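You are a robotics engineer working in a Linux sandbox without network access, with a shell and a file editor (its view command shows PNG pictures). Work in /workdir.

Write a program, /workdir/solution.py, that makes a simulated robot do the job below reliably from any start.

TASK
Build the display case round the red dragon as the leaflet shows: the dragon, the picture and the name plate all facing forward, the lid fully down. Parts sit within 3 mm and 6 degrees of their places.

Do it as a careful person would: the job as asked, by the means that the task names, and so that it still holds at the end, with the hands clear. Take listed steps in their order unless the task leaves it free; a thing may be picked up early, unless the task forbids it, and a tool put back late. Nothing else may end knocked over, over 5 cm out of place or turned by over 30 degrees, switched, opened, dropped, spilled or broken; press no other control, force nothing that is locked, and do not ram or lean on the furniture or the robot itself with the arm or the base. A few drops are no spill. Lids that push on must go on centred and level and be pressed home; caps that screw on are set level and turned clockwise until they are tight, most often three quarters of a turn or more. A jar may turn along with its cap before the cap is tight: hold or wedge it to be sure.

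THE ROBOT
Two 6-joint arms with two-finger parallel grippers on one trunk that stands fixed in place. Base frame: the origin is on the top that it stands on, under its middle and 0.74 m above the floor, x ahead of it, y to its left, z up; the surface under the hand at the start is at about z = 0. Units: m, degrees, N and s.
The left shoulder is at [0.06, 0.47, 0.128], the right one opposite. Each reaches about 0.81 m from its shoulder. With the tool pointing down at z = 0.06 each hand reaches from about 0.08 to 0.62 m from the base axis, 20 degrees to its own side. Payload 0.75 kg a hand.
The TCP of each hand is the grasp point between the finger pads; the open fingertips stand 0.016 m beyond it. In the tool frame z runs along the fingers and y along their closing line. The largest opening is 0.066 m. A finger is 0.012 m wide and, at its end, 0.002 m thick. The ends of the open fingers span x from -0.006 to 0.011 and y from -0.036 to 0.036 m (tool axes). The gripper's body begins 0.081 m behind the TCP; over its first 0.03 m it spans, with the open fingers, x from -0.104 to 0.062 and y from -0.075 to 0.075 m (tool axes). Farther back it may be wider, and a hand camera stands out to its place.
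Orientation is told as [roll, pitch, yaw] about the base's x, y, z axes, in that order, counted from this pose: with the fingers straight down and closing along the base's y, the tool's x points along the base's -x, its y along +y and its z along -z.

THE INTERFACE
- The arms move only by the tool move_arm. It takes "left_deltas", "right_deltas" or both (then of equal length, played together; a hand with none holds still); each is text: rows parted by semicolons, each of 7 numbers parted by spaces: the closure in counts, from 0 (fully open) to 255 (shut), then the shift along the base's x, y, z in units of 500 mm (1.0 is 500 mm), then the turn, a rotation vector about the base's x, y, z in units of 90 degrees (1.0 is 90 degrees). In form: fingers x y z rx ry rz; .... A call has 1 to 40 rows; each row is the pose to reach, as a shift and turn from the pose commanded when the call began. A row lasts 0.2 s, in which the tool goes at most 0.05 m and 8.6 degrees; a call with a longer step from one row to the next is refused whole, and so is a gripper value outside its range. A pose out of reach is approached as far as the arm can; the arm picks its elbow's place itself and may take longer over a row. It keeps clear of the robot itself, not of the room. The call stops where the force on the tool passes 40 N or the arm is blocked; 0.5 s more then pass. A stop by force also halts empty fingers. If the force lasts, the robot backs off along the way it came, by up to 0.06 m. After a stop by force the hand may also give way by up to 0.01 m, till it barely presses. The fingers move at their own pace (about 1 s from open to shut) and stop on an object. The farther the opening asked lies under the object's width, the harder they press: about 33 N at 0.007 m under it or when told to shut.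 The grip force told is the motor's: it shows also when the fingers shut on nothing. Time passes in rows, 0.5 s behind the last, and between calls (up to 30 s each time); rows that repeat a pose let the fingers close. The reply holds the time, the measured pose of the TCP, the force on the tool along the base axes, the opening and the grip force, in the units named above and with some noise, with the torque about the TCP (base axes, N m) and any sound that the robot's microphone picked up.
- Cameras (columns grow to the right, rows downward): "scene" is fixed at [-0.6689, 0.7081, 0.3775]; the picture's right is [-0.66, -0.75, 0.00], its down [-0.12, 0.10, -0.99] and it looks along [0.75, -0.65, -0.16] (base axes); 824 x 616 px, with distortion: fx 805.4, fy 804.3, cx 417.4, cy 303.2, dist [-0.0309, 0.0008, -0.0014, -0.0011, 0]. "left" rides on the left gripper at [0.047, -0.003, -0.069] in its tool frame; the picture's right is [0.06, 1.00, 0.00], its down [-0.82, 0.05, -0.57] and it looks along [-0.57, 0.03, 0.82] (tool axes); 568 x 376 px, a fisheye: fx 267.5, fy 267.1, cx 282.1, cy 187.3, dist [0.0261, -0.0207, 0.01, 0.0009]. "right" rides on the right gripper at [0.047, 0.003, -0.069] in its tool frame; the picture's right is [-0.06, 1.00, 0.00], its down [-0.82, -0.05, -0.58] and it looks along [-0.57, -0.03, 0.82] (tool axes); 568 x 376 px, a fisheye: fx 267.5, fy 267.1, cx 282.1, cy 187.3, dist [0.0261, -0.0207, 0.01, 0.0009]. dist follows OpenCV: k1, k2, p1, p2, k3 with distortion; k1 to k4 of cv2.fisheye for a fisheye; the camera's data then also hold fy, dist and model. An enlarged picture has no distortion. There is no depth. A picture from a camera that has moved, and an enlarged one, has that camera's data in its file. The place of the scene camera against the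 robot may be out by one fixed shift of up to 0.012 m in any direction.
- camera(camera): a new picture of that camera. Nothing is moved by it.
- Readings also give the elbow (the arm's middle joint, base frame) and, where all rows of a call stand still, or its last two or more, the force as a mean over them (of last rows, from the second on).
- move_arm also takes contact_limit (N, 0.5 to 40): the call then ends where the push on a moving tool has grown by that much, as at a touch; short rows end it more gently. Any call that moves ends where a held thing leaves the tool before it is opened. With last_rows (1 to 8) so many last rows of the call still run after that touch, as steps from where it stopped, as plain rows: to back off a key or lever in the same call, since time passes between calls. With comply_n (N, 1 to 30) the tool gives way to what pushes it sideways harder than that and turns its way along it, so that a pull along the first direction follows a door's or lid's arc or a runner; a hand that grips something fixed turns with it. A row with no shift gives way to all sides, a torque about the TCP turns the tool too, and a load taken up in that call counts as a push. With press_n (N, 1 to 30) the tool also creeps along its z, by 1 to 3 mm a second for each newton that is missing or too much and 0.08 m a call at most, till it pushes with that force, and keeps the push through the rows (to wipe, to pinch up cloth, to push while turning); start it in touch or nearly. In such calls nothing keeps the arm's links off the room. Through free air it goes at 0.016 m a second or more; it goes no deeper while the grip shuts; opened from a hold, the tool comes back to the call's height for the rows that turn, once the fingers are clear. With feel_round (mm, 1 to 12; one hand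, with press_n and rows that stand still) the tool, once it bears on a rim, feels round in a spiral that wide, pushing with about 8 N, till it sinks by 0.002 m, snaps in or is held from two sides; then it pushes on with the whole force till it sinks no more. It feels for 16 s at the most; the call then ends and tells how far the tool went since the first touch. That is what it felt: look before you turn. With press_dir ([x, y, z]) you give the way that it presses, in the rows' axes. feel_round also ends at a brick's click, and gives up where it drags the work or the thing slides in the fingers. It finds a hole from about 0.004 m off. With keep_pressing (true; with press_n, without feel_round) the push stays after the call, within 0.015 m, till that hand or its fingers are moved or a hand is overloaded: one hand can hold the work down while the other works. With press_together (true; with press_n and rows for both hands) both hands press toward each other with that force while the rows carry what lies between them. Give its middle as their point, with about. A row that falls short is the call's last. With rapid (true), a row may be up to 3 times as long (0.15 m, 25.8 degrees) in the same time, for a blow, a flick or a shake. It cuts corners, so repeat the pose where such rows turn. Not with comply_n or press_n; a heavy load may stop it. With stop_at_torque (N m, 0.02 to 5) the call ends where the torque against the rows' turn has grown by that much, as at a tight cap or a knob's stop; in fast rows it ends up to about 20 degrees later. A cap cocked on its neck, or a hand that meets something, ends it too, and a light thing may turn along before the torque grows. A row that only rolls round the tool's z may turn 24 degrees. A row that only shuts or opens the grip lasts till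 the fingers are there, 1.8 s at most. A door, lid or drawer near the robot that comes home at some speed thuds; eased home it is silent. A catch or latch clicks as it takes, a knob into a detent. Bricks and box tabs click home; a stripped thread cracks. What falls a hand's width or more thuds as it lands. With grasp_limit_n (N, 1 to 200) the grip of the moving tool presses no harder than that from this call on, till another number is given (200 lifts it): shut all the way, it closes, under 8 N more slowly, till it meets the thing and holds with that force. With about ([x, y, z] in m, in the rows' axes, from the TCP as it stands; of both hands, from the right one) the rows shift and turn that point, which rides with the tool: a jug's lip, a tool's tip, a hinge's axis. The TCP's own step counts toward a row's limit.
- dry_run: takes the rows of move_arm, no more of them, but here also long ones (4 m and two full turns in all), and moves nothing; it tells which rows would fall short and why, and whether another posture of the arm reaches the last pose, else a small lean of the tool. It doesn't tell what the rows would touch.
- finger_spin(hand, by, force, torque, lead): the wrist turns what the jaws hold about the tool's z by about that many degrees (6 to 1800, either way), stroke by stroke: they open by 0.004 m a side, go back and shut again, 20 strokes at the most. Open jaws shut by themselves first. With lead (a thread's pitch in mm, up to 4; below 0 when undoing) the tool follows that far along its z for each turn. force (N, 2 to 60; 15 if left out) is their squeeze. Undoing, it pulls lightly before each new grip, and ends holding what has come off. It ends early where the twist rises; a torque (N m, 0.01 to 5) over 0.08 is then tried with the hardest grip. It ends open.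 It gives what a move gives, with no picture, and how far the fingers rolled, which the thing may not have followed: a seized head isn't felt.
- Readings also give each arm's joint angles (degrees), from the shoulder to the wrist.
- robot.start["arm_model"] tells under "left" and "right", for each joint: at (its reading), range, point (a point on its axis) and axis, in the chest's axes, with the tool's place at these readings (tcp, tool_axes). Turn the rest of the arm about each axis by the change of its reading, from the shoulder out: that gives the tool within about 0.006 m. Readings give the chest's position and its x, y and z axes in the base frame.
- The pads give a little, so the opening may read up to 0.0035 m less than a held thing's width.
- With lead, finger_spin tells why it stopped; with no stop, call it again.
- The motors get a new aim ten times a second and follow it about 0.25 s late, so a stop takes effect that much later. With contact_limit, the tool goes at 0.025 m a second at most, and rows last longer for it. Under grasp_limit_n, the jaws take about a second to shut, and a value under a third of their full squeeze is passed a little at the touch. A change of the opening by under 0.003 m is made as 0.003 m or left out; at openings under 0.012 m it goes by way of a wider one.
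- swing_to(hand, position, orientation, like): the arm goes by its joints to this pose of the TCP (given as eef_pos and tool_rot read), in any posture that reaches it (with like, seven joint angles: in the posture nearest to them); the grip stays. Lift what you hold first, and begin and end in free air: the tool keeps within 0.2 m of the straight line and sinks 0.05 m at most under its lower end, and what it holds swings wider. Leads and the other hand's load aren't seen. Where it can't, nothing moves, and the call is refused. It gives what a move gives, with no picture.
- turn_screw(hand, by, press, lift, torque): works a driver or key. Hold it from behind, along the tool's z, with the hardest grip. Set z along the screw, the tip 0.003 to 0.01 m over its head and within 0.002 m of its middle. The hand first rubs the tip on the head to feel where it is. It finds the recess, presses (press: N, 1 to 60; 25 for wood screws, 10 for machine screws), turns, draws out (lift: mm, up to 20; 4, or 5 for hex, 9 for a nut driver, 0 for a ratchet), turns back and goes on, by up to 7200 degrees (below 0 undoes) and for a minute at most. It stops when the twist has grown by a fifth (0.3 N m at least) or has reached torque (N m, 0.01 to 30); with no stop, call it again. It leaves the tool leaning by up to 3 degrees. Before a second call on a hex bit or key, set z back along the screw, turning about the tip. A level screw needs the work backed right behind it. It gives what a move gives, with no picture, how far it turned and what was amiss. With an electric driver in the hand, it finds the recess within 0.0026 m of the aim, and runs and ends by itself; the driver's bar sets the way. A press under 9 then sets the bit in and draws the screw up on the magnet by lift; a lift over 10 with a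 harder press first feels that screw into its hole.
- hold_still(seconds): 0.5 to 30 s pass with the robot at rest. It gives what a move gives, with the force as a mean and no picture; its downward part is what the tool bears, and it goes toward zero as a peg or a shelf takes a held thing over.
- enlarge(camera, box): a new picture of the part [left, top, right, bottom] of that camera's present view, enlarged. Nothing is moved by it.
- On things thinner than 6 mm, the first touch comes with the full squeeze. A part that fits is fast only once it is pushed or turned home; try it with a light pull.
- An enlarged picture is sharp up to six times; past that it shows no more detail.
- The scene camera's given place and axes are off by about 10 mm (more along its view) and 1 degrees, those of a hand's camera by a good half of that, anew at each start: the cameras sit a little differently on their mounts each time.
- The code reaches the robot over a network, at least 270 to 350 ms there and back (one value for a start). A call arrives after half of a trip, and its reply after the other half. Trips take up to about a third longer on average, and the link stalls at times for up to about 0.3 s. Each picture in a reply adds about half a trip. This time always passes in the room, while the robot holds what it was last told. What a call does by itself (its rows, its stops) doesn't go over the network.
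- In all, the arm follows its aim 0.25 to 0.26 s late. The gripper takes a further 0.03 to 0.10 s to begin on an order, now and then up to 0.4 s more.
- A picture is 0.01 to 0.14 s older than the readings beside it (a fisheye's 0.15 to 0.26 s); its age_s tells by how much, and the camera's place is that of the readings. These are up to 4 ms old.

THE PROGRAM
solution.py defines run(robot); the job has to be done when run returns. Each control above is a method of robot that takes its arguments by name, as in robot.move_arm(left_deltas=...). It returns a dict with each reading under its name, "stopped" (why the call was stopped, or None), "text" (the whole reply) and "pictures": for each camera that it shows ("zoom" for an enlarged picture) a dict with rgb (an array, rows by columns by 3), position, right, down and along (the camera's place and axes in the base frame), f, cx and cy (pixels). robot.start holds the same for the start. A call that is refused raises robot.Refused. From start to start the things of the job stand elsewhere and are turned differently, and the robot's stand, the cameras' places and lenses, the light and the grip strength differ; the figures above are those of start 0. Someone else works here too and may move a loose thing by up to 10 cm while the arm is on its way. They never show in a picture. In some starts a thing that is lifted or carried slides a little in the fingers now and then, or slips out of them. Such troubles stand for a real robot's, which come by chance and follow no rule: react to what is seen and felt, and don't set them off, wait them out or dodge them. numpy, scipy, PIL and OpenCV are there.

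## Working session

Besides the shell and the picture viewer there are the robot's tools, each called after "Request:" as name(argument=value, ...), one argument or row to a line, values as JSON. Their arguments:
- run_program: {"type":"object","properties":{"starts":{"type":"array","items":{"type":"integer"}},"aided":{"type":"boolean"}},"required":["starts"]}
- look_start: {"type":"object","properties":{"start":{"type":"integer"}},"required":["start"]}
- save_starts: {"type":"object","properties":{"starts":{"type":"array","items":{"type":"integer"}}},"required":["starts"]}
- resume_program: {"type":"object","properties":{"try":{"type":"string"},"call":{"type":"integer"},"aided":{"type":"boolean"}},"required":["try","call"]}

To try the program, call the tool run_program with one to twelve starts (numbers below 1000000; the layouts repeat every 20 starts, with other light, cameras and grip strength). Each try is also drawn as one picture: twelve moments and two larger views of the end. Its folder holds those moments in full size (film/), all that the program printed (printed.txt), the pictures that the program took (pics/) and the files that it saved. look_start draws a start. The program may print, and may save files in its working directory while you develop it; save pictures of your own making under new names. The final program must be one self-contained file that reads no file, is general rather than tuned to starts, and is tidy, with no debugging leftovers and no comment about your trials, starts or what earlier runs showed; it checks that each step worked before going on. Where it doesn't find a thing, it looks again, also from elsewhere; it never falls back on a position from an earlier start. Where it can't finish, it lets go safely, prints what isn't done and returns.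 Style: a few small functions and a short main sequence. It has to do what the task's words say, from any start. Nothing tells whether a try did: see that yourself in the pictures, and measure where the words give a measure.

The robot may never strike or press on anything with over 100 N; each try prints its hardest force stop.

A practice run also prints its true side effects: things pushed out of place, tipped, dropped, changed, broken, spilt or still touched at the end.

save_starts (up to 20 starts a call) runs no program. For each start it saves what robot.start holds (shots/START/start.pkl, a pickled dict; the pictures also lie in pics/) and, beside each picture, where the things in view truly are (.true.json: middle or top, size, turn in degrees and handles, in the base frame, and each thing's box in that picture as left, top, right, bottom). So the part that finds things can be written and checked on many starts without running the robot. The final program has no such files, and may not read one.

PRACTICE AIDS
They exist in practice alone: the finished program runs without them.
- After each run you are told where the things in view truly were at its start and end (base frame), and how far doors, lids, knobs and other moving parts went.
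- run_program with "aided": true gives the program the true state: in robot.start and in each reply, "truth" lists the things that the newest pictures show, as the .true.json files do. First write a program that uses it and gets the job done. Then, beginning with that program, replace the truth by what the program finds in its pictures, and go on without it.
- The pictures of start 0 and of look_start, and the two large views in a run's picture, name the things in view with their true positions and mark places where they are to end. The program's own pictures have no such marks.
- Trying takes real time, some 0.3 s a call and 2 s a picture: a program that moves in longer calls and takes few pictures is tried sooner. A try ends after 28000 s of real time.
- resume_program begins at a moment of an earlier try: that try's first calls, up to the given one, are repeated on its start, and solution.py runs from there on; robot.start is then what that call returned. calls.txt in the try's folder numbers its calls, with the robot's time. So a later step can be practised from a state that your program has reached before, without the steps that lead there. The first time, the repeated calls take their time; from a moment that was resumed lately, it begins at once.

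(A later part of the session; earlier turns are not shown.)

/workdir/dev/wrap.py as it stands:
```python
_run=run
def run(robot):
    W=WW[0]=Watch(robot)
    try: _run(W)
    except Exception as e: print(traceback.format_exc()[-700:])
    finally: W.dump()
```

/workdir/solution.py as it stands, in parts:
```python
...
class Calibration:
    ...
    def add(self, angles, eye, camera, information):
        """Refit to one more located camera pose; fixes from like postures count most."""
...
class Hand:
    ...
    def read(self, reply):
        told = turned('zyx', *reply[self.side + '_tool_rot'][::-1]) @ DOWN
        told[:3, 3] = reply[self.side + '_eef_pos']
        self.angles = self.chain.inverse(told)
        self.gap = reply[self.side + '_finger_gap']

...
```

```bash
cd /workdir && cat src/g_parts.py src/h_find.py
```

```text
# ---------------------------------------------------------------- the parts

TIP = np.array([3.45, 0, 15]) * MM
SIGHT = unit(TIP - (0.047, 0, -0.069))


def pinches(width, point, azimuths, leans, cost=0, depth=0):
    """Grips with the fingertips this deep past a point (mm), leaning about their closing line."""
    middle, tool = rigid(np.multiply(point, MM)), DOWN @ rigid((0, 0, depth * MM) - TIP)
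    return [(middle @ turned('zyz', azimuth, lean, flip) @ tool, width * MM, cost + abs(lean) / 25)
            for azimuth in azimuths for lean in leans for flip in (0, 180)]


def rings(*radii):
    """Shifts (mm) to try at a seat's mouth, from its middle outward."""
    return [(0, 0)] * 3 + [(radius * np.cos(angle), radius * np.sin(angle))
                           for k, radius in enumerate(radii) for angle in (np.array([0, 180, 90, 270]) + 45 * k) * DEG]


class Plinth:
    name, colour, mark, box = 'plinth', 'red', (10, 0, 36), ((-82, -64, 8), (74, 64, 38))
    posts = [((3.5 + x, y - 6.5, 38), (16.5 + x, y + 6.5, 138)) for x in (-49, 49) for y in (-49, 49)]
    shape = Shape([('grey', cuboid(*np.transpose(box))), ('red', lathe([(21.4, 38), (21.4, 38.02)], 48) + (10, 0, 0)),
                   ('dark', cuboid((-69.8, -62.2), (-28.3, 28.3), (38, 38.02)))]
                  + [('brass', cuboid(*np.transpose(post))) for post in posts], 3, 0.4)
    stances = [turned('z', yaw) for yaw in range(-60, 61, 8)]
    pose, rests, distance = np.eye(4), [np.eye(4)], 0.26

    def blocks(self):
        return [block(*post, self.pose) for post in self.posts]


class Part:
    """A piece of the kit.

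    It is found by its colour, whose middle lies at its mark, and by its shape in one of its stances.
    It has grips, rests on which it can be set down, and places on the plinth. Seat and stand are how deep it
    sits in its place and in its rack, hover is how high above their mouths it is carried, and glide is how far
    it may be left to slide home by itself.
    """
    pose, views, view, distance = None, [], NEAR_VIEW, 0.2
    rests, stand, hover, glide, search = [np.eye(4)], 0, 24 * MM, 0, rings(0.4, 0.6, 0.9, 1.3)

    def blocks(self):
        return [block(*self.box, self.pose)]

    def balls(self, pose):
        low, high = np.array(self.box) * MM
        low[2] -= self.hover - Part.hover
        radius = (high - low).min() / 2
        centres = cuboid(*(np.unique(np.linspace(a + radius, b - radius, int((b - a) / (15 * MM)) + 2).round(6))
                           for a, b in zip(low, high)))
        return np.c_[carry(pose, centres), np.full(len(centres), radius)]

    def sits_on(self, plinth):
        mark = rigid(np.multiply(self.mark, MM))
        misses = offset(self.pose @ mark, plinth.pose @ self.places @ mark)
        return ((norm(misses[:, :3], axis=1) < 2.2 * MM) & (norm(misses[:, 3:], axis=1) < 5.5 * DEG)).any()


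class Dragon(Part):
    name, colour, mark, box = 'dragon', 'red', (-1.5, 0, 35), ((-22, -23, 0), (23, 23, 81))
    shape = Shape([('dark', lathe([(20.2, 0), (20.9, 0.7), (20.9, 3.2)])),
                   ('red', egg((2.1, 0, 24.1), (16.6, 13.2, 18.6))), ('red', egg((-10, 0, 66), (12.1, 7.7, 6.5))),
                   ('red', lathe([(6.1, 33), (6.1, 60.5)], 6) - (5.9, 0, 0))]
                  + [('white', solid * (1, side, 1)) for side in (1, -1) for solid in (
                      egg((8.7, 14.3, 48.4), (2.3, 7.8, 16.6)),
                      np.vstack([lathe([(1.4, 0)], 6) + end for end in ((-3.6, 3.2, 70.5), (0.9, 5.4, 79.6))]))], 1.5)
    stances = [turned('zyz', yaw, *lying) for yaw in range(0, 360, 30)
               for lying in ((0, 0), (97, 0), (97, 90), (97, 180), (97, 270))]
    grips = (pinches(12, (-7, 0, 48), [0], range(-100, 1, 5))
             + pinches(30, (2, 0, 24), range(0, 360, 20), range(50, 131, 20), 2, 4))
    rests = [np.eye(4)] + [rigid((0, 0, 21 * MM)) @ turned('yz', 98, roll) for roll in (0, 120, 240)]
    seat = 4 * MM
    places = [rigid((CASE_X, 0, DECK - seat))]

    def blocks(self):
        return [block((-22, -23, 0), (23, 23, 68), self.pose), block((-15, -8, 68), (4, 8, 81), self.pose)]


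class Plate(Part):
    name, colour, mark, box = 'name plate', 'brass', (0, 0, 12), ((-3.5, -28, 0), (3.5, 28, 24))
    shape = Shape([('brass', cuboid((-3.45, 3.45), (-28.15, 28.15), (0.2, 23.8)))], 1.2)
    stances = [turned('zy', yaw, lean) for yaw in range(0, 180, 20) for lean in (-45, 0, 45, 90)]
    grips = (sum((pinches(7, (0, y, 12), [90], range(-180, 180, 10), abs(y) / 12, 3) for y in (-16, -8, 0, 8, 16)), [])
             + sum((pinches(56, (0, 0, z), [0], range(-180, 180, 10), z / 4 - 2, 1) for z in (11.5, 14.5)), [])
             + [(rigid((0, y * MM, 12 * MM)) @ turned('x', 90) @ pose, width, 6 + abs(y) / 10)
                for pose, width, _ in pinches(24, (0, 0, 0), [0], range(-180, 180, 10), 0, 1)
                for y in (-20, -10, 0, 10, 20)])
    # The camera should see a face of the held plate.
    grips = [(pose, width, cost + 4 * (abs(pose[0, :3] @ SIGHT) < 0.3)) for pose, width, cost in grips]
    rests = [np.eye(4)] + [rigid((0, 0, 3.5 * MM)) @ turned('y', lean) for lean in (-90, 90)]
    seat = 7 * MM
    places = [rigid((-66 * MM, 0, DECK - seat))]


class Lid(Part):
    name, colour, mark, box = 'lid', 'brass', (0, 0, 31), ((-62, -62, 0), (62, 62, 15))
    shape = Shape([('wood', np.vstack([cuboid((-62, 62), (-62, 62), (0, 12)), cuboid((-59, 59), (-59, 59), [15])])),
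                   ('brass', lathe([(11, 21), (11, 31), (9, 33)]))], 2.5)
    stances = [turned('z', yaw) for yaw in range(0, 90, 15)]
    grips = pinches(22, (0, 0, 24), range(0, 360, 15), range(0, 51, 10), 0, 5)
    seat, view, search = 8 * MM, WIDE_VIEW, rings(0.8, 1.3, 2)
    places = rigid((CASE_X, 0, POST_TOP - seat), np.outer(range(4), (0, 0, 90 * DEG)))


class Pane(Part):
    colour, mark, box = None, (0, 0, 50), ((-1.5, -47.5, 0), (1.5, 47.5, 99))
    shape = Shape([(colour, cuboid(*np.transpose(box)))], 50)
    # Gripped deep and on its centre line, a pane that slides neither drops nor swings.
    grips = sum((pinches(3, (0, 0, 99 - depth), [90], range(-54, 55, 3), ((48 - depth) / 6) ** 2)
                 for depth in range(24, 49, 4)), [])
    rests, stand, seat, hover, glide = [], 24 * MM, POST_TOP - DECK, 44 * MM, 20 * MM
    search = [(0, 0), (0, 0.9), (0, -0.9), (0.7, 0), (-0.7, 0), (0, 2), (0, -2), (0, 0),
              (0, 3.2), (0, -3.2), (0.7, 1), (-0.7, -1), (0, 4.5), (0, -4.5), (-0.7, 1), (0.7, -1)]

    def __init__(self, name, side, rack):
        self.name, self.pose = name, rack
        groove = rigid((CASE_X, 0, DECK)) @ turned('z', side) @ rigid((GROOVE, 0, 0))
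        self.places = [groove] if side == 0 else [groove, groove @ turned('z', 180)]


def kit():
    """The parts in the leaflet's order."""
    panes = map(Pane, ('backdrop', 'left pane', 'front pane', 'right pane'), (0, 90, 180, -90), PANE_RACKS)
    return [Dragon(), Plate(), *panes, Lid()]


# ---------------------------------------------------------------- finding the parts

LOOKOUTS = np.array([(-70, -200), (-130, 0), (20, -330), (-180, -300), (-140, 170), (20, 0), (20, 300)]) * MM
CLOSE, FINE = (1.2, 1.2, 0.7, 0.5, 0.4), (3, 2, 1.2, 0.7, 0.5, 0.4)
GOOD_MATCH, SURE_MATCH = 0.36, 0.54
FLAT = spread((3, 3, 0.01), (0.01, 0.01, 3))


def bearing(vector):
    return np.arctan2(vector[1], vector[0]) / DEG


def refit(shape, guesses, views, *rest):
    """The best fit from guesses that may be spot on or a little off."""
    fits = [best_fit(shape, guesses, views, reaches, *rest) for reaches in (CLOSE, FINE)]
    return max(fits, key=lambda found: found[1])


def hand_near(bench, spot):
    """The hand on a spot's side, with the other one out of its way."""
    hand = min(bench.hands, key=lambda hand: norm(hand.shoulder - spot) + 0.2 * norm(hand.pose[:3, 3] - spot))
    park(bench, bench.other(hand))
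    return hand


def patches(bench, part, view, near):
    """Spots, level with a point and the nearest first, that show the part's colour and no known thing."""
    mask = cv2.morphologyEx((view.likeness(part.colour) > 0.5).astype(np.uint8), cv2.MORPH_OPEN, np.ones((3, 3)))
    _, _, stats, middles = cv2.connectedComponentsWithStats(mask)
    spots, eye = view.on_level(middles[1:], near[2]), view.pose[:3, 3]
    sizes = np.sqrt(stats[1:, cv2.CC_STAT_AREA]) * ((spots - eye) @ view.pose[:3, 2]) / view.focal
    spots = spots[(sizes > 9 * MM) & (sizes < 70 * MM) & (unit(eye - spots)[:, 2] > 0.6)]
    known = sum((thing.blocks() for thing in bench.known(part) if thing.colour), [LEAFLET])
    spots = [spot for spot in spots if clearance(np.eye(4), np.linspace((*spot, 0), (*eye, 0), 60), known) > 2 * MM]
    return sorted(spots, key=lambda spot: norm(spot - near))


def fit_stances(part, views, spots, lift, hiders):
    """The best fit of a part in any stance, with its mark this far above where the sights to two spots cross."""
    sights = [unit(spot - view.pose[:3, 3]) for view, spot in zip(views, spots)]
    across = [1.002 * np.eye(3) - np.outer(sight, sight) for sight in sights]
    mark = np.linalg.solve(sum(across), sum(matrix @ spot for matrix, spot in zip(across, spots)))
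    guesses = raised(rigid(mark), lift) @ part.stances @ rigid(np.multiply(part.mark, -MM))
    rough = sorted((fit(part.shape, guess, views, (10, 5), spread(10, 15), hiders) for guess in guesses),
                   key=lambda found: -found[1])
    return best_fit(part.shape, [pose for pose, _ in rough[:6]], views, (5, *FINE), spread(10, 15), hiders)


def plausible(bench, part, views, pose):
    """Whether a part is sunk no deeper than its seat, and its colour shows round its mark in any view."""
    if isinstance(part, Plinth):
        return True
    depth = -clearance(pose, np.pad(part.shape.marks[0], ((0, 0), (0, 1))), bench.ground())
    spots = carry(pose, (cuboid(*[(-3, 0, 3)] * 3) + part.mark) * MM)
    colour = max(sample(view.likeness(part.colour), view.project(spots)[None]).mean() for view in views)
    return depth < part.seat + 3 * MM and colour > 0.25


def recognise(bench, part, views, spots):
    """The part's pose, if it is there, given for each of two views the spots of its colour, the likeliest first.

    A like colour beneath the part makes its mark seem lower than it is.
    """
    hiders = bench.hiders(part)
    if part.pose is not None:
        pose, match = refit(part.shape, [part.pose], views, spread(4, 6), hiders)
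        if match > GOOD_MATCH + 0.08 and plausible(bench, part, views, pose):
            return pose
    found, to_beat = None, GOOD_MATCH
    for pair, lift in itertools.product(itertools.product(*spots), (0, 20 * MM)):
        pose, match = fit_stances(part, views, pair, lift, hiders)
        if match > to_beat and plausible(bench, part, views, pose):
            found, to_beat = pose, match
        to_beat = max(to_beat, SURE_MATCH)
    return found


def level_out(part, hiders):
    """Let a part rest flat on the table or the mat if the pictures agree; the plinth always does."""
    to_beat = 0 if isinstance(part, Plinth) else 0.85 * fit(part.shape, part.pose, part.views, CLOSE, FLAT, hiders)[1]
    for rest in part.rests:
        foot = part.pose @ inv(rest)
        level = min((0, MAT_TOP), key=lambda height: abs(foot[2, 3] - height))
        if tilt(foot) < 8.5 * DEG and abs(foot[2, 3] - level) < 4 * MM:
            flat = rigid((*foot[:2, 3], level)) @ turned('z', bearing(foot[:3, 0])) @ rest
            flat, match = refit(part.shape, [flat], part.views, FLAT, hiders)
            if match > to_beat:
                part.pose = flat


def shows_lettering(view, pose):
    """Whether the plate's front bears strokes in its upper half and none in its lower."""
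    strokes = []
    for height in (15.7, 8.3):
        z, y = np.mgrid[height - 2:height + 2:0.2, -23:23:0.2] * MM
        band = sample(view.rgb, view.project(carry(pose, np.stack([np.full_like(y, -3.5 * MM), y, z], -1))))
        ripple = ndimage.gaussian_filter1d(np.sqrt(band.mean(0)), 3, 0, 2, mode='nearest', truncate=6)
        strokes.append(np.percentile(norm(ripple, axis=1), 65))
    return unit(pose[:3, 3] - view.pose[:3, 3]) @ pose[:3, 0] > 0.15 and strokes[0] > 2.5 * strokes[1]


def read_plate(bench, hand, plate, before):
    """Look at the plate's faces, and turn its pose so that the lettering is upright and in front."""
    middle = rigid((0, 0, 12 * MM))
    flips = [middle @ turned('zx', yaw, roll) @ inv(middle) for yaw in (0, 180) for roll in (0, 180)]
    spot, front = (plate.pose @ middle)[:3, 3], -plate.pose[:3, 0]
    lying = abs(front[2]) > 0.7
    for slant, face in [(0, front)] if lying else itertools.product((30, 42), (front, -front)):
        view_from(bench, hand, spot, 0.2, slant, bearing(face))
        plate.views.append(hand.look_at(spot, 55 * MM))
        plate.pose = fit(plate.shape, plate.pose, plate.views, (5, *FINE), spread(5, 8), bench.hiders(plate))[0]
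        for pose in plate.pose @ flips:
            if shows_lettering(plate.views[-1], pose):
                plate.pose = pose
                return
    if not lying:
        raise Failed('the name plate shows no lettering')
    # Face down, it can be read only once it is stood up. Until then its ends are taken to point as they
    # did before, or else its higher edge is taken for its foot.
    ends = np.zeros(3) if before is None else before[:3, 1]
    plate.pose = max(plate.pose @ flips, key=lambda pose: pose[2, 0] + pose[:3, 1] @ ends / 2 - pose[2, 2])


def inspect(bench, part, spot, slant):
    """Look at a spot from two sides; if the part is there, note its pose."""
    hand, views, spots = hand_near(bench, spot), [], [[spot]]
    for side in (-60, 60):
        aim = spots[-1][0]
        views.append(view_from(bench, hand, aim, part.distance, slant, bearing(hand.shoulder - spot) + side))
        near = [patch for patch in patches(bench, part, views[-1], aim) if norm(patch - aim) < 70 * MM]
        spots.append(near[:2] or [aim])
    pose = recognise(bench, part, views, spots[1:])
    if pose is None:
        return False
    before, part.pose, part.views = part.pose, pose, views
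    if isinstance(part, Plate):
        read_plate(bench, hand, part, before)
    level_out(part, bench.hiders(part))
    return True


def likely_spots(bench, part, slant):
    """Where the part was last, then wherever its colour shows from one lookout after another."""
    height = MAT_TOP + part.mark[2] * MM
    lookouts = list(LOOKOUTS)
    if part.pose is not None:
        lookouts.insert(0, part.pose[:2, 3])
        yield carry(part.pose, np.multiply([part.mark], MM))[0]
    for lookout in lookouts:
        spot = np.array([*lookout, height])
        with contextlib.suppress(Failed):
            hand = hand_near(bench, spot)
            view_from(bench, hand, spot, 0.28, slant)
            yield from patches(bench, part, hand.look(WIDE_VIEW), spot)[:3]


def locate(bench, part):
    """Find a part from above or, failing that, at a slant, where the light falls differently."""
    for slant in (0, 18):
        for spot in likely_spots(bench, part, slant):
            with contextlib.suppress(Failed):
                if inspect(bench, part, spot, slant + 22):
                    return
            part.pose = None
    raise Failed(f'the {part.name} was not found')


def shows_picture(view, pose):
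    """Whether a pane's front bears the backdrop's blue sky and orange sun."""
    sky, sun = (np.median(sample(view.log, view.project(carry(pose, cuboid([-1.5], ys, zs) * MM))[None])[0], 0)
                for ys, zs in ((range(-40, 41, 5), range(78, 96, 3)), (range(-25, -15), range(52, 62))))
    return sky[2] - sky[1] > 0.1 and (sun - sky) @ (1, 0, -1) > 1


def find_panes(bench):
    """Find the rack that holds the backdrop, and which way its picture faces; the others hold clear panes."""
    for slant, yaw, rack in itertools.product((25, 40), (0, 180), range(len(PANE_RACKS))):
        pose = PANE_RACKS[rack] @ turned('z', yaw)
        spot = raised(pose, 60 * MM)[:3, 3]
        with contextlib.suppress(Failed):
            if shows_picture(view_from(bench, hand_near(bench, spot), spot, 0.22, slant, 180 + yaw), pose):
                panes = [part for part in bench.parts if isinstance(part, Pane)]
                for pane, place in zip(panes, [pose, *np.delete(PANE_RACKS, rack, 0)]):
                    pane.pose = place
                return
    raise Failed('the backdrop was not found')


def find_in_rack(bench, pane):
    """Find how far along its rack a pane stands, by the dimming between its two upright edges."""
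    spot = raised(pane.pose, 50 * MM)[:3, 3]
    z, y = np.mgrid[8:96, -90:90.1:0.25] * MM
    width = round(2 * pane.box[1][1] / 0.25)
    for side in (180, 0):
        with contextlib.suppress(Failed):
            view = view_from(bench, hand_near(bench, spot), spot, 0.2, 42, side)
            x = np.full_like(y, 1.5 * MM * np.sign((view.pose[:3, 3] - spot) @ pane.pose[:3, 0]))
            face = sample(view.log.mean(-1), view.project(carry(pane.pose, np.stack([x, y, z], -1))))
            slope = np.median(ndimage.gaussian_filter(face, (1.5, 2.5), (0, 1)), 0)
            edges = np.sqrt(np.maximum(-slope[:-width], 0) * np.maximum(slope[width:], 0))
            if edges.max() > 0.009:
                pane.pose = pane.pose @ rigid((0, y[0, edges.argmax() + width // 2], 0))
                return
    raise Failed(f'the {pane.name} is not in its rack')


def follow_plinth(bench):
    """Locate the plinth anew; the parts that sit in it have moved with it."""
    plinth, before = bench.plinth, bench.plinth.pose
    seated = [part for part in bench.parts if part.sits_on(plinth)]
    locate(bench, plinth)
    # Panes blur the fit, so with them a slight move is only partly believed.
    move = offset(plinth.pose, before)
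    if any(isinstance(part, Pane) for part in seated) and norm(move[:3]) < 1.3 * MM and norm(move[3:]) < DEG:
        plinth.pose = nudged(before, move / 3)
    for part in seated:
        part.pose = plinth.pose @ inv(before) @ part.pose
```

```bash
cd /workdir && cat src/i_grasp.py src/j_handle.py src/k_main.py; cat dev/build.sh
```

```text
# ---------------------------------------------------------------- choosing a grip

def opening_for(width):
    return min(width + 18 * MM, FULL_GAP)


def fitting_grips(part):
    """The part's grips in which the open hand keeps off the rest of it: poses, widths and costs."""
    def room(pose, width):
        balls = hand_balls(opening_for(width) - 6 * MM)
        centres = np.c_[carry(pose, balls[:, :3]), np.ones(len(balls))]
        return min(((centres @ hull.equations.T).max(1) - balls[:, 3]).min() for hull in part.shape.hulls)

    return map(np.array, zip(*(grip for grip in part.grips if room(*grip[:2]) > 1 * MM)))


def grip_costs(bench, part, grips, widths, pose, lift):
    """How awkward each grip is for each hand with the part at a pose: on the way in, and lifted from there."""
    costs = np.full((2, len(grips)), np.inf)
    way_in = [backed(pose @ grips, distance) for distance in np.linspace(0, 2 * part.hover, 5)]
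    tools = np.array([*way_in, raised(pose @ grips, lift)])
    for cost, hand in zip(costs, bench.hands):
        slack, blocks = hand.chain.slack(hand.model.angles(tools)).min(0) / DEG, bench.blocks(hand, part)
        for width in np.unique(widths[slack > 0]):
            some, balls = (widths == width) & (slack > 0), hand_balls(opening_for(width))
            room = np.minimum(clearance(tools[:, some], balls, blocks) / MM,
                              clearance(tools[:, some], balls, bench.ground()) / MM * 3 + 5).min(0)
            cost[some] = np.where(room > 2.5, np.maximum(10 - room, 0) ** 2 / 10, np.inf)
        cost += np.maximum(10 - slack, 0) ** 2 / 40
    return costs


def stopovers(bench, part):
    """Poses on free patches of the mat, at which a part can be gripped anew."""
    spots = rigid(cuboid((-115, -105, -50, 0, 50), range(-260, 120, 20), [8]) * MM)
    turns = [turned('z', yaw) @ rest for yaw in range(0, 360, 30) for rest in part.rests]
    poses = np.array([spot @ turn for spot in spots for turn in turns]).reshape(-1, 4, 4)
    balls = part.balls(np.eye(4))
    on_mat = (abs(carry(poses, balls[:, :3])[..., :2]) + balls[:, 3:] < MAT_HALF).all((1, 2))
    poses = poses[on_mat & (clearance(poses, balls, bench.ground()[2:] + bench.blocks(bench.hands[0], part)) > 9 * MM)]
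    return list(np.random.permutation(poses)[:250])


def next_moves(bench, part):
    """Moves (hand, grip, width, goal) that bring a part nearer to its place, the best first."""
    grips, widths, effort = fitting_grips(part)
    here = grip_costs(bench, part, grips, widths, part.pose, part.stand + part.hover) + effort
    poses = list(bench.plinth.pose @ part.places)
    lift = part.seat + part.hover - part.glide
    costs = [grip_costs(bench, part, grips, widths, raised(goal, part.glide), lift) for goal in poses]
    if np.min(here + costs) > 10:
        poses += stopovers(bench, part)
        costs += [grip_costs(bench, part, grips, widths, pose, part.hover) for pose in poses[len(costs):]]
    costs, ahead = np.array(costs), np.where(np.arange(len(poses)) < len(part.places), 0, np.inf)
    for _ in range(3):
        held = (costs + ahead[:, None, None]).min(0) + effort
        ahead = np.minimum(ahead, (costs + held).min((1, 2)) + 6)
    totals = here + costs + ahead[:, None, None]
    for best in np.argsort(totals, axis=None)[:min(np.isfinite(totals).sum(), 30)]:
        pose, hand, grip = np.unravel_index(best, totals.shape)
        yield bench.hands[hand], grips[grip], widths[grip], poses[pose], part.seat * (pose < len(part.places))


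def choose_move(bench, part):
    """The best move that has a free way."""
    for hand, grip, width, goal, seat in next_moves(bench, part):
        start = hand.model.angles(raised(part.pose @ grip, part.stand + part.hover))
        balls = np.vstack([hand_balls(width), part.balls(inv(grip))])
        if free_way(bench, hand, start, raised(goal @ grip, seat + part.hover), balls, part) is not None:
            return hand, grip, width, goal, seat
    raise Failed(f'no hand can move the {part.name} from where it is')


# ---------------------------------------------------------------- picking and placing

def look_again(bench, hand, part):
    """Calibrate where the hand stands, and make sure that the part is still where it was."""
    view, hiders = hand.fix(part.view), bench.hiders(part)
    if part.colour:
        if refit(part.shape, [part.pose], [view], spread(1.5, 2), hiders)[1] < GOOD_MATCH:
            raise Failed(f'the {part.name} is no longer where it was')
        part.pose = refit(part.shape, [part.pose], [*part.views, view], spread(1.5, 2), hiders)[0]


def fit_load(bench, hand, view):
    """The pose and match of the part in the fingers; the farther it seems to have slid, the better it must match."""
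    shape, tips, held = hand.load.shape, hand.pose @ rigid(TIP), hand.pose @ hand.hold
    known = [spread((3, 0.3, 3), (1, 5, 1), hand.pose), bench.hiders(hand.load)]

    def credit(found):
        move = offset(found[0], held)
        return found[1] - 0.015 * min(norm(move[:3]) / MM + norm(move[3:]) / DEG, 10)

    def fits(guesses):
        rough = [best_fit(shape, guesses, [view], reaches, *known) for reaches in (CLOSE, FINE)]
        return rough + [refit(shape, [pose], [view], *known) for pose, _ in rough]

    best = max(fits([held]), key=credit)
    for swings in ((-12, 0, 12), (-48, -36, -24, 24, 36, 48)):
        best = max(best, *fits([raised(tips @ turned('y', swing) @ inv(tips) @ held, -slip * MM)
                                for slip in (0, 3.5, 7, 10.5, 14) for swing in swings]), key=credit)
        if best[1] > SURE_MATCH:
            break
    return best


def check_hold(bench, hand, strict=True):
    """Calibrate where the hand stands, and see whether its load has slid or swung in the fingers."""
    part = hand.load
    if hand.gap < 0.8 * MM:
        hand.load = None
        raise Failed(f'the {part.name} is not in the fingers')
    view = hand.fix(part.view)
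    if part.colour:
        pose, match = fit_load(bench, hand, view)
        if match > SURE_MATCH:
            hand.hold = inv(hand.pose) @ pose
        if strict and (match <= SURE_MATCH or norm(offset(hand.hold, inv(hand.grip))[3:]) > 20 * DEG):
            raise Failed(f'the {part.name} sits askew in the fingers')
    return view


def pick(bench, hand, part, grip, width):
    park(bench, bench.other(hand))
    hand.opening = opening_for(width)
    travel(bench, hand, backed(part.pose @ grip, 2 * part.hover))
    look_again(bench, hand, part)
    for step in (backed(grip, part.hover), grip):
        hand.settle(part.pose @ step, backed(part.pose @ step, 23 * MM), 1.4)
        look_again(bench, hand, part)
    hand.fingers(0)
    # The fingers centre the part and square it to themselves; the rest of the miss stays.
    tips = rigid(TIP)
    miss = offset(inv(hand.pose) @ part.pose @ grip @ tips, tips) * (1, 0, 1, 0, 1, 0)
    hand.load, hand.grip, hand.hold = part, grip, nudged(tips, miss) @ inv(grip @ tips)
    hand.slide(raised(hand.aimed, part.stand + part.hover))
    check_hold(bench, hand)


def track_plinth(bench, hand, view):
    """Refit the plinth beside the held part, in one picture; gives the move since it was last seen."""
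    plinth, before = bench.plinth, bench.plinth.pose
    hiders = [(hand.load.shape, hand.pose @ hand.hold), *bench.hiders(plinth, hand.load)]
    pose, match = fit(plinth.shape, before, [view], CLOSE, FLAT, hiders)
    if match > GOOD_MATCH:
        plinth.pose = pose
    return plinth.pose @ inv(before)


def height_above(hand, goal):
    return (hand.pose @ hand.hold - goal)[2, 3]


def above(hand, goal, height):
    """The tool's pose with its load at a height above a goal, and a pose from which it comes down to that."""
    return raised(goal, height) @ inv(hand.hold), raised(goal, height + 12 * MM) @ inv(hand.hold)


def lower(hand, goal, bottom, step):
    """Lower the load step by step to a height above a goal, or until it bears on something; gives its height."""
    misses = [offset(hand.pose, hand.aimed)]
    while height_above(hand, goal) > bottom and misses[-1][2] < 11 * MM:
        misses.append(hand.slide(raised(hand.aimed, -step)))
        lag = misses[-1] - misses
        held_up = lag[-3:, 2].max() > 1.2 * step or lag[-6:, 2].max() > 1.9 * step
        if (held_up and len(misses) > 2 and misses[-1][2] > 2 * MM) or norm(lag[0, :2]) > 8 * MM:
            break
    return height_above(hand, goal)


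def work_in(hand, goal, bottom):
    """Lower the load, stirring it where it sticks on the bevel of a mouth; gives its height."""
    while (height := lower(hand, goal, bottom, 2.7 * MM)) > bottom:
        hand.stir()
        if height_above(hand, goal) > height - 1.5 * MM:
            break
    return height


def enter(bench, hand, goal, seat):
    """Feel for the mouth of a seat, touch by touch, until the load goes in.

    A pane can't be seen in the fingers: how far it has slid is felt, and if it is off, it has most likely swung.
    """
    part, inside = hand.load, max(0.9 * seat - 4 * MM, 0.42 * seat)
    touches = [seat, seat, seat if part.colour else lower(hand, goal, seat + 6 * MM, 2.7 * MM) - 3 * MM]
    for x, y in np.array(part.search) * MM:
        shift = rigid((x, y, 0), (0 if part.colour else y / part.seat, 0, 0))
        top = seat + 5 * MM if part.colour else min(max(touches) + 9 * MM, seat + part.hover)
        hand.approach(*above(hand, goal @ shift, top + 4 * MM))
        view = check_hold(bench, hand)
        if isinstance(part, (Dragon, Plate)):
            goal = track_plinth(bench, hand, view) @ goal
        hand.settle(*above(hand, goal @ shift, top), (0.55, 0.55, 2.5))
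        touches.append(work_in(hand, goal, inside))
        if touches[-1] <= inside or (not part.colour and touches[-1] < sorted(touches)[-2] - 9 * MM):
            return
    if not part.colour:
        hand.hold = hand.hold @ rigid((0, 0, seat - sorted(touches)[-2]))
    raise Failed(f'the {part.name} does not go in')


def headroom(bench, hand, goal, margin):
    """The least height of the load above a goal at which the hand, shut or letting go, keeps off everything."""
    heights = np.arange(0, hand.load.hover, MM)
    balls = np.vstack([hand_balls(hand.gap), hand_balls(min(hand.gap + LET_GO, FULL_GAP))])
    room = clearance(rigid(np.outer(heights, (0, 0, 1))) @ goal @ inv(hand.hold), balls,
                     bench.ground() + bench.blocks(hand, hand.load))
    return (heights + MM)[room < margin].max(initial=0)


def run_down(bench, hand, goal):
    """Lower a pane down its groove as far as the hand can go; where it binds, a light grip lets it turn straight."""
    step, least = 6 * MM, headroom(bench, hand, goal, 1 * MM)
    bottom = least + step if least else 0.3 * MM
    if lower(hand, goal, bottom, step) > hand.load.hover:
        hand.fingers(0, force=5)
        if lower(hand, goal, bottom, step) > hand.load.hover:
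            hand.fingers(0)
            raise Failed(f'the {hand.load.name} jams')


def set_down(bench, hand, goal):
    """Lower the load until it just touches; pressing on it would tip it over."""
    check_hold(bench, hand, strict=False)
    height = lower(hand, goal, 4 * MM, 3.5 * MM)
    hand.slide(raised(hand.aimed, -min(height, 4 * MM)))


def insert(bench, hand, goal, seat):
    enter(bench, hand, goal, seat)
    if isinstance(hand.load, Pane):
        run_down(bench, hand, goal)
    else:
        lower(hand, goal, 0.3 * MM, 3.5 * MM)
        check_hold(bench, hand, strict=False)
        if tilt(hand.pose @ hand.hold) > 12 * DEG:
            raise Failed(f'the {hand.load.name} has tipped in the fingers')


def put(bench, hand, goal, seat):
    """Set the load down, into a seat of this depth; if that fails, draw it straight out again."""
    part, clear = hand.load, above(hand, goal, seat + hand.load.hover)[0]
    travel(bench, hand, clear)
    check_hold(bench, hand, strict=seat > 0)
    if part.colour and headroom(bench, hand, goal, -3 * MM):
        raise Failed(f'the {part.name} has swung too far in the fingers')
    try:
        hand.settle(*above(hand, goal, seat + part.hover - 4 * MM), 2)
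        if seat:
            insert(bench, hand, goal, seat)
        else:
            set_down(bench, hand, goal)
    except Failed:
        hand.slide(clear)
        raise
    part.pose = goal
    release(hand, part)


def release(hand, part):
    hand.load = None
    hand.fingers(min(hand.gap + LET_GO, FULL_GAP))
    hand.slide(backed(hand.aimed, 2 * part.hover))


# ---------------------------------------------------------------- the job

def let_go(bench, part):
    """Empty the hands: a held part goes back to where it was taken from, as it was or else as it hangs."""
    for hand in bench.hands:
        if hand.load is not None:
            with contextlib.suppress(Failed):
                check_hold(bench, hand, strict=False)
                put(bench, hand, part.pose, part.stand)
        if hand.load is not None:
            with contextlib.suppress(Failed):
                travel(bench, hand, raised(part.pose @ hand.grip, part.stand + part.hover))
            with contextlib.suppress(Failed):
                lower(hand, part.pose, 0, 3.5 * MM)
        if hand.opening == 0:
            with contextlib.suppress(Failed):
                release(hand, part)


def install(bench, part):
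    """Move a part, by way of stopovers if need be, until it is found to be in its place."""
    troubles = []
    for _ in range(20):
        try:
            if isinstance(part, Pane):
                find_in_rack(bench, part)
            hand, grip, width, goal, seat = choose_move(bench, part)
            pick(bench, hand, part, grip, width)
            put(bench, hand, goal, seat)
        except Failed as trouble:
            let_go(bench, part)
            troubles.append(str(trouble))
            if troubles.count(str(trouble)) > 4:
                raise
            print(f'Trying again: {trouble}.')
        if part.colour:
            locate(bench, part)
        if not isinstance(part, Lid):
            follow_plinth(bench)
        if part.sits_on(bench.plinth):
            return
    raise Failed(f'the {part.name} would not go into its place')


def survey(bench):
    for hand in bench.hands:
        calibrate(hand)
    find_panes(bench)
    for thing in (bench.plinth, *bench.parts):
        if thing.colour:
            locate(bench, thing)


def run(robot):
    bench = Bench(robot, Plinth(), kit())
    left = list(bench.parts)
    try:
        survey(bench)
        for part in bench.parts:
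            install(bench, part)
            left.remove(part)
        print('The display case is built.')
    except Failed as trouble:
        print(f'Stopped: {trouble}. Not in place: {", ".join(part.name for part in left)}.')
    for hand in bench.hands:
        with contextlib.suppress(Failed):
            park(bench, hand)
cd /workdir; cat src/*.py dev/watch.py dev/hooks.py dev/wrap.py > solution.py
```

```bash
cd /workdir && sh dev/build.sh && python -c "import solution" && rm -f log.txt; ls
```

```text
bak
dev
pics
runs
shots
solution.py
src
start0
```

Request:
run_program(
  starts=[509,507,501,411,5,9],
  aided=true,
)

```text
start 509: the program ran to its end; ended at 856 s after 518 calls; force stops 0; side effects: none; picture: runs/065_start509/film.png
truly, at the start (base frame, m): dragon figurine middle [0.12, -0.228, 0.049], turned 39.0 degrees; name plate middle [0.29, -0.315, 0.008], turned -155.0 degrees; backdrop panel middle [0.329, 0.18, 0.058], turned -90.0 degrees; acrylic pane middle [0.269, 0.18, 0.058], turned -90.0 degrees; acrylic pane middle [0.209, 0.18, 0.058], turned -90.0 degrees; acrylic pane middle [0.149, 0.18, 0.058], turned -90.0 degrees; case lid middle [0.278, -0.172, 0.025], turned 71.0 degrees; display case leaflet middle [0.495, 0.005, 0.133], turned -89.0 degrees; case plinth middle [0.236, -0.005, 0.073], turned -90.0 degrees; work board middle [0.24, -0.005, 0.016], turned -90.0 degrees
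truly, at the end (base frame, m): dragon figurine middle [0.251, -0.005, 0.075], turned -90.0 degrees; name plate middle [0.174, -0.005, 0.043], turned -90.0 degrees; backdrop panel middle [0.299, -0.005, 0.088], turned -90.0 degrees; acrylic pane middle [0.249, 0.045, 0.088], turned 0.0 degrees; acrylic pane middle [0.199, -0.004, 0.088], turned -90.0 degrees; acrylic pane middle [0.25, -0.055, 0.088], turned -180.0 degrees; case lid middle [0.25, -0.004, 0.147], turned 0.0 degrees
The display case is built.

start 507: the program ran to its end; ended at 791 s after 468 calls; force stops 0; side effects: none; picture: runs/065_start507/film.png
truly, at the start (base frame, m): dragon figurine middle [0.167, -0.288, 0.049], turned -11.0 degrees; name plate middle [0.218, -0.201, 0.02], turned -174.0 degrees; backdrop panel middle [0.379, 0.08, 0.058], turned -90.0 degrees; acrylic pane middle [0.319, 0.08, 0.058], turned -90.0 degrees; acrylic pane middle [0.259, 0.08, 0.058], turned -90.0 degrees; acrylic pane middle [0.199, 0.08, 0.058], turned -90.0 degrees; case lid middle [0.366, -0.327, 0.025], turned -168.0 degrees; case plinth middle [0.286, -0.105, 0.073], turned -90.0 degrees; work board middle [0.29, -0.105, 0.016], turned -90.0 degrees; display case leaflet middle [0.556, -0.115, 0.133], turned -91.0 degrees
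truly, at the end (base frame, m): dragon figurine middle [0.3, -0.106, 0.075], turned -90.0 degrees; name plate middle [0.224, -0.104, 0.043], turned -90.0 degrees; backdrop panel middle [0.35, -0.104, 0.088], turned -90.0 degrees; acrylic pane middle [0.3, -0.055, 0.088], turned -180.0 degrees; acrylic pane middle [0.25, -0.104, 0.088], turned -90.0 degrees; acrylic pane middle [0.3, -0.155, 0.088], turned -180.0 degrees; case lid middle [0.3, -0.104, 0.147], turned 90.0 degrees; case plinth middle [0.286, -0.105, 0.073], turned -90.0 degrees; work board middle [0.29, -0.105, 0.016], turned -90.0 degrees
The display case is built.

start 501: the program ran to its end; ended at 877 s after 524 calls; force stops 0; side effects: none; picture: runs/065_start501/film.png
truly, at the start (base frame, m): dragon figurine middle [0.202, -0.053, 0.049], turned -61.0 degrees; name plate middle [0.127, 0.058, 0.008], turned 63.0 degrees; backdrop panel middle [0.379, 0.28, 0.058], turned -90.0 degrees; acrylic pane middle [0.319, 0.28, 0.058], turned -90.0 degrees; acrylic pane middle [0.259, 0.28, 0.058], turned -90.0 degrees; acrylic pane middle [0.199, 0.28, 0.058], turned -90.0 degrees; case lid middle [0.345, -0.09, 0.025], turned -90.0 degrees; case plinth middle [0.286, 0.095, 0.073], turned -90.0 degrees; work board middle [0.29, 0.095, 0.016], turned -90.0 degrees; display case leaflet middle [0.557, 0.113, 0.133], turned -91.0 degrees
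truly, at the end (base frame, m): dragon figurine middle [0.301, 0.094, 0.075], turned -89.0 degrees; name plate middle [0.224, 0.096, 0.043], turned -90.0 degrees; backdrop panel middle [0.35, 0.095, 0.088], turned -90.0 degrees; acrylic pane middle [0.3, 0.145, 0.088], turned 0.0 degrees; acrylic pane middle [0.25, 0.095, 0.088], turned -90.0 degrees; acrylic pane middle [0.3, 0.045, 0.088], turned 180.0 degrees; case lid middle [0.3, 0.095, 0.147], turned 0.0 degrees; case plinth middle [0.286, 0.095, 0.073], turned -90.0 degrees; work board middle [0.29, 0.095, 0.016], turned -90.0 degrees
The display case is built.

start 411: the program ran to its end; ended at 925 s after 556 calls; force stops 0; side effects: none; picture: runs/065_start411/film.png
truly, at the start (base frame, m): dragon figurine middle [0.116, -0.228, 0.049], turned -46.0 degrees; name plate middle [0.081, -0.013, 0.008], turned -117.0 degrees; backdrop panel middle [0.329, 0.18, 0.058], turned -90.0 degrees; acrylic pane middle [0.269, 0.18, 0.058], turned -90.0 degrees; acrylic pane middle [0.209, 0.18, 0.058], turned -90.0 degrees; acrylic pane middle [0.149, 0.18, 0.058], turned -90.0 degrees; case lid middle [0.295, -0.19, 0.025], turned -90.0 degrees; display case leaflet middle [0.503, -0.071, 0.133], turned -89.0 degrees; case plinth middle [0.236, -0.005, 0.073], turned -90.0 degrees; work board middle [0.24, -0.005, 0.016], turned -90.0 degrees
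truly, at the end (base frame, m): dragon figurine middle [0.25, -0.005, 0.075], turned -90.0 degrees; name plate middle [0.174, -0.004, 0.043], turned -90.0 degrees; backdrop panel middle [0.3, -0.004, 0.088], turned -90.0 degrees; acrylic pane middle [0.25, 0.046, 0.088], turned 180.0 degrees; acrylic pane middle [0.2, -0.004, 0.088], turned -90.0 degrees; acrylic pane middle [0.25, -0.054, 0.088], turned -180.0 degrees; case lid middle [0.25, -0.004, 0.147], turned -180.0 degrees
The display case is built.

start 5: the program ran to its end; ended at 860 s after 507 calls; force stops 0; side effects: none; picture: runs/065_start5/film.png
truly, at the start (base frame, m): dragon figurine middle [0.29, -0.32, 0.014], turned 174.0 degrees; name plate middle [0.206, -0.162, 0.02], turned -90.0 degrees; backdrop panel middle [0.379, 0.23, 0.058], turned -90.0 degrees; acrylic pane middle [0.319, 0.23, 0.058], turned -90.0 degrees; acrylic pane middle [0.259, 0.23, 0.058], turned -90.0 degrees; acrylic pane middle [0.199, 0.23, 0.058], turned -90.0 degrees; case lid middle [0.345, -0.14, 0.025], turned -90.0 degrees; case plinth middle [0.286, 0.045, 0.073], turned -90.0 degrees; work board middle [0.29, 0.045, 0.016], turned -90.0 degrees; display case leaflet middle [0.55, 0.045, 0.133], turned -90.0 degrees
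truly, at the end (base frame, m): dragon figurine middle [0.301, 0.044, 0.075], turned -90.0 degrees; name plate middle [0.224, 0.045, 0.043], turned -90.0 degrees; backdrop panel middle [0.35, 0.045, 0.088], turned -90.0 degrees; acrylic pane middle [0.3, 0.095, 0.088], turned -180.0 degrees; acrylic pane middle [0.25, 0.045, 0.088], turned 90.0 degrees; acrylic pane middle [0.3, -0.005, 0.088], turned 0.0 degrees; case lid middle [0.3, 0.046, 0.147], turned -180.0 degrees
Trying again: the right arm was stopped: stopped in row 4 (right hand): the held thing left the tool; the commanded pose is now the measured one.
Trying again: the right arm was stopped: stopped in row 4 (right hand): the held thing left the tool; the commanded pose is now the measured one.
The display case is built.

start 9: the program ran to its end; ended at 822 s after 512 calls; force stops 0; side effects: none; picture: runs/065_start9/film.png
truly, at the start (base frame, m): dragon figurine middle [0.12, -0.228, 0.049], turned 39.0 degrees; name plate middle [0.29, -0.315, 0.008], turned -155.0 degrees; backdrop panel middle [0.329, 0.18, 0.058], turned -90.0 degrees; acrylic pane middle [0.269, 0.18, 0.058], turned -90.0 degrees; acrylic pane middle [0.209, 0.18, 0.058], turned -90.0 degrees; acrylic pane middle [0.149, 0.18, 0.058], turned -90.0 degrees; case lid middle [0.278, -0.172, 0.025], turned 71.0 degrees; display case leaflet middle [0.495, 0.005, 0.133], turned -89.0 degrees; case plinth middle [0.236, -0.005, 0.073], turned -90.0 degrees; work board middle [0.24, -0.005, 0.016], turned -90.0 degrees
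truly, at the end (base frame, m): dragon figurine middle [0.251, -0.005, 0.075], turned -90.0 degrees; name plate middle [0.174, -0.004, 0.043], turned -90.0 degrees; backdrop panel middle [0.3, -0.004, 0.088], turned -90.0 degrees; acrylic pane middle [0.25, 0.046, 0.088], turned -180.0 degrees; acrylic pane middle [0.2, -0.004, 0.088], turned -90.0 degrees; acrylic pane middle [0.25, -0.054, 0.088], turned -180.0 degrees; case lid middle [0.25, -0.004, 0.147], turned -90.0 degrees
The display case is built.
```

View /workdir/runs/065_start509/film.png

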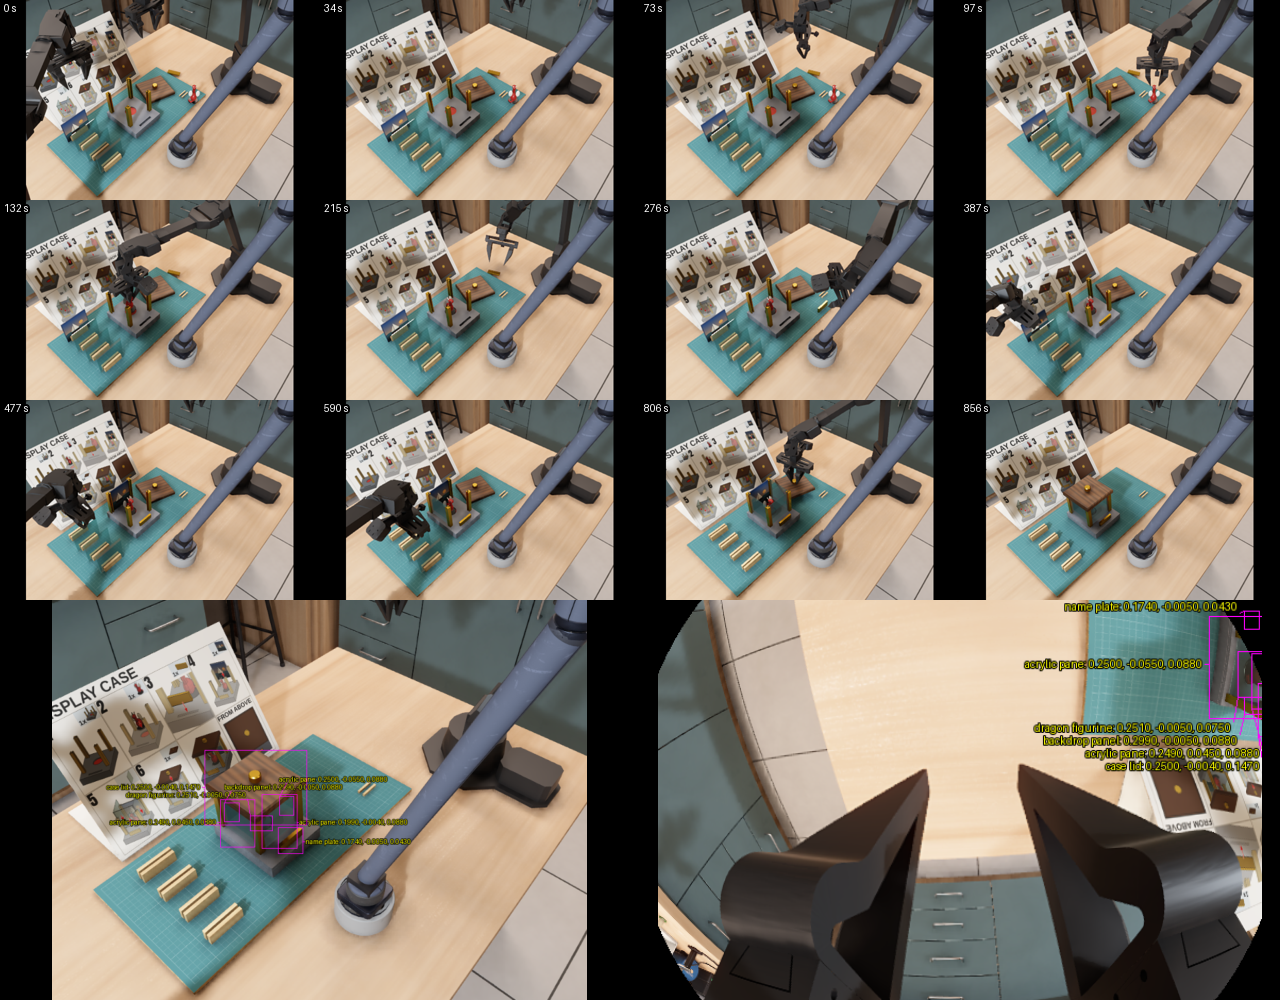

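```bash
cd /workdir && cat src/*.py > solution.py && tail -c 200 solution.py | cat -A | tail -5; awk 'length > 120' solution.py | wc -l; python -m pyflakes solution.py 2>&1 | head; python - <<'E'
import ast,re
s=open('/workdir/solution.py').read()
t=ast.parse(s)
names=set()
for n in ast.walk(t):
    if isinstance(n,(ast.FunctionDef,ast.ClassDef)): names.add(n.name)
for n in t.body:
    if isinstance(n,ast.Assign):
        for x in ast.walk(n.targets[0]):
            if isinstance(x,ast.Name): names.add(x.id)
for k in sorted(names):
    if len(re.findall(r'\b'+k+r'\b',s))<2: print('unused',k)
print([l for l in s.splitlines() if re.search(r'open\(|truth|pickle|start \d|trial',l)])
E
```

```text
uble:$
        print(f'Stopped: {trouble}. Not in place: {", ".join(part.name for part in left)}.')$
    for hand in bench.hands:$
        with contextlib.suppress(Failed):$
            park(bench, hand)$
0
python3.13: No module named pyflakes
[]
```

```bash
cd /workdir && cp solution.py bak/final_E.py && python -c "import solution"
```

```text
(no output)
```

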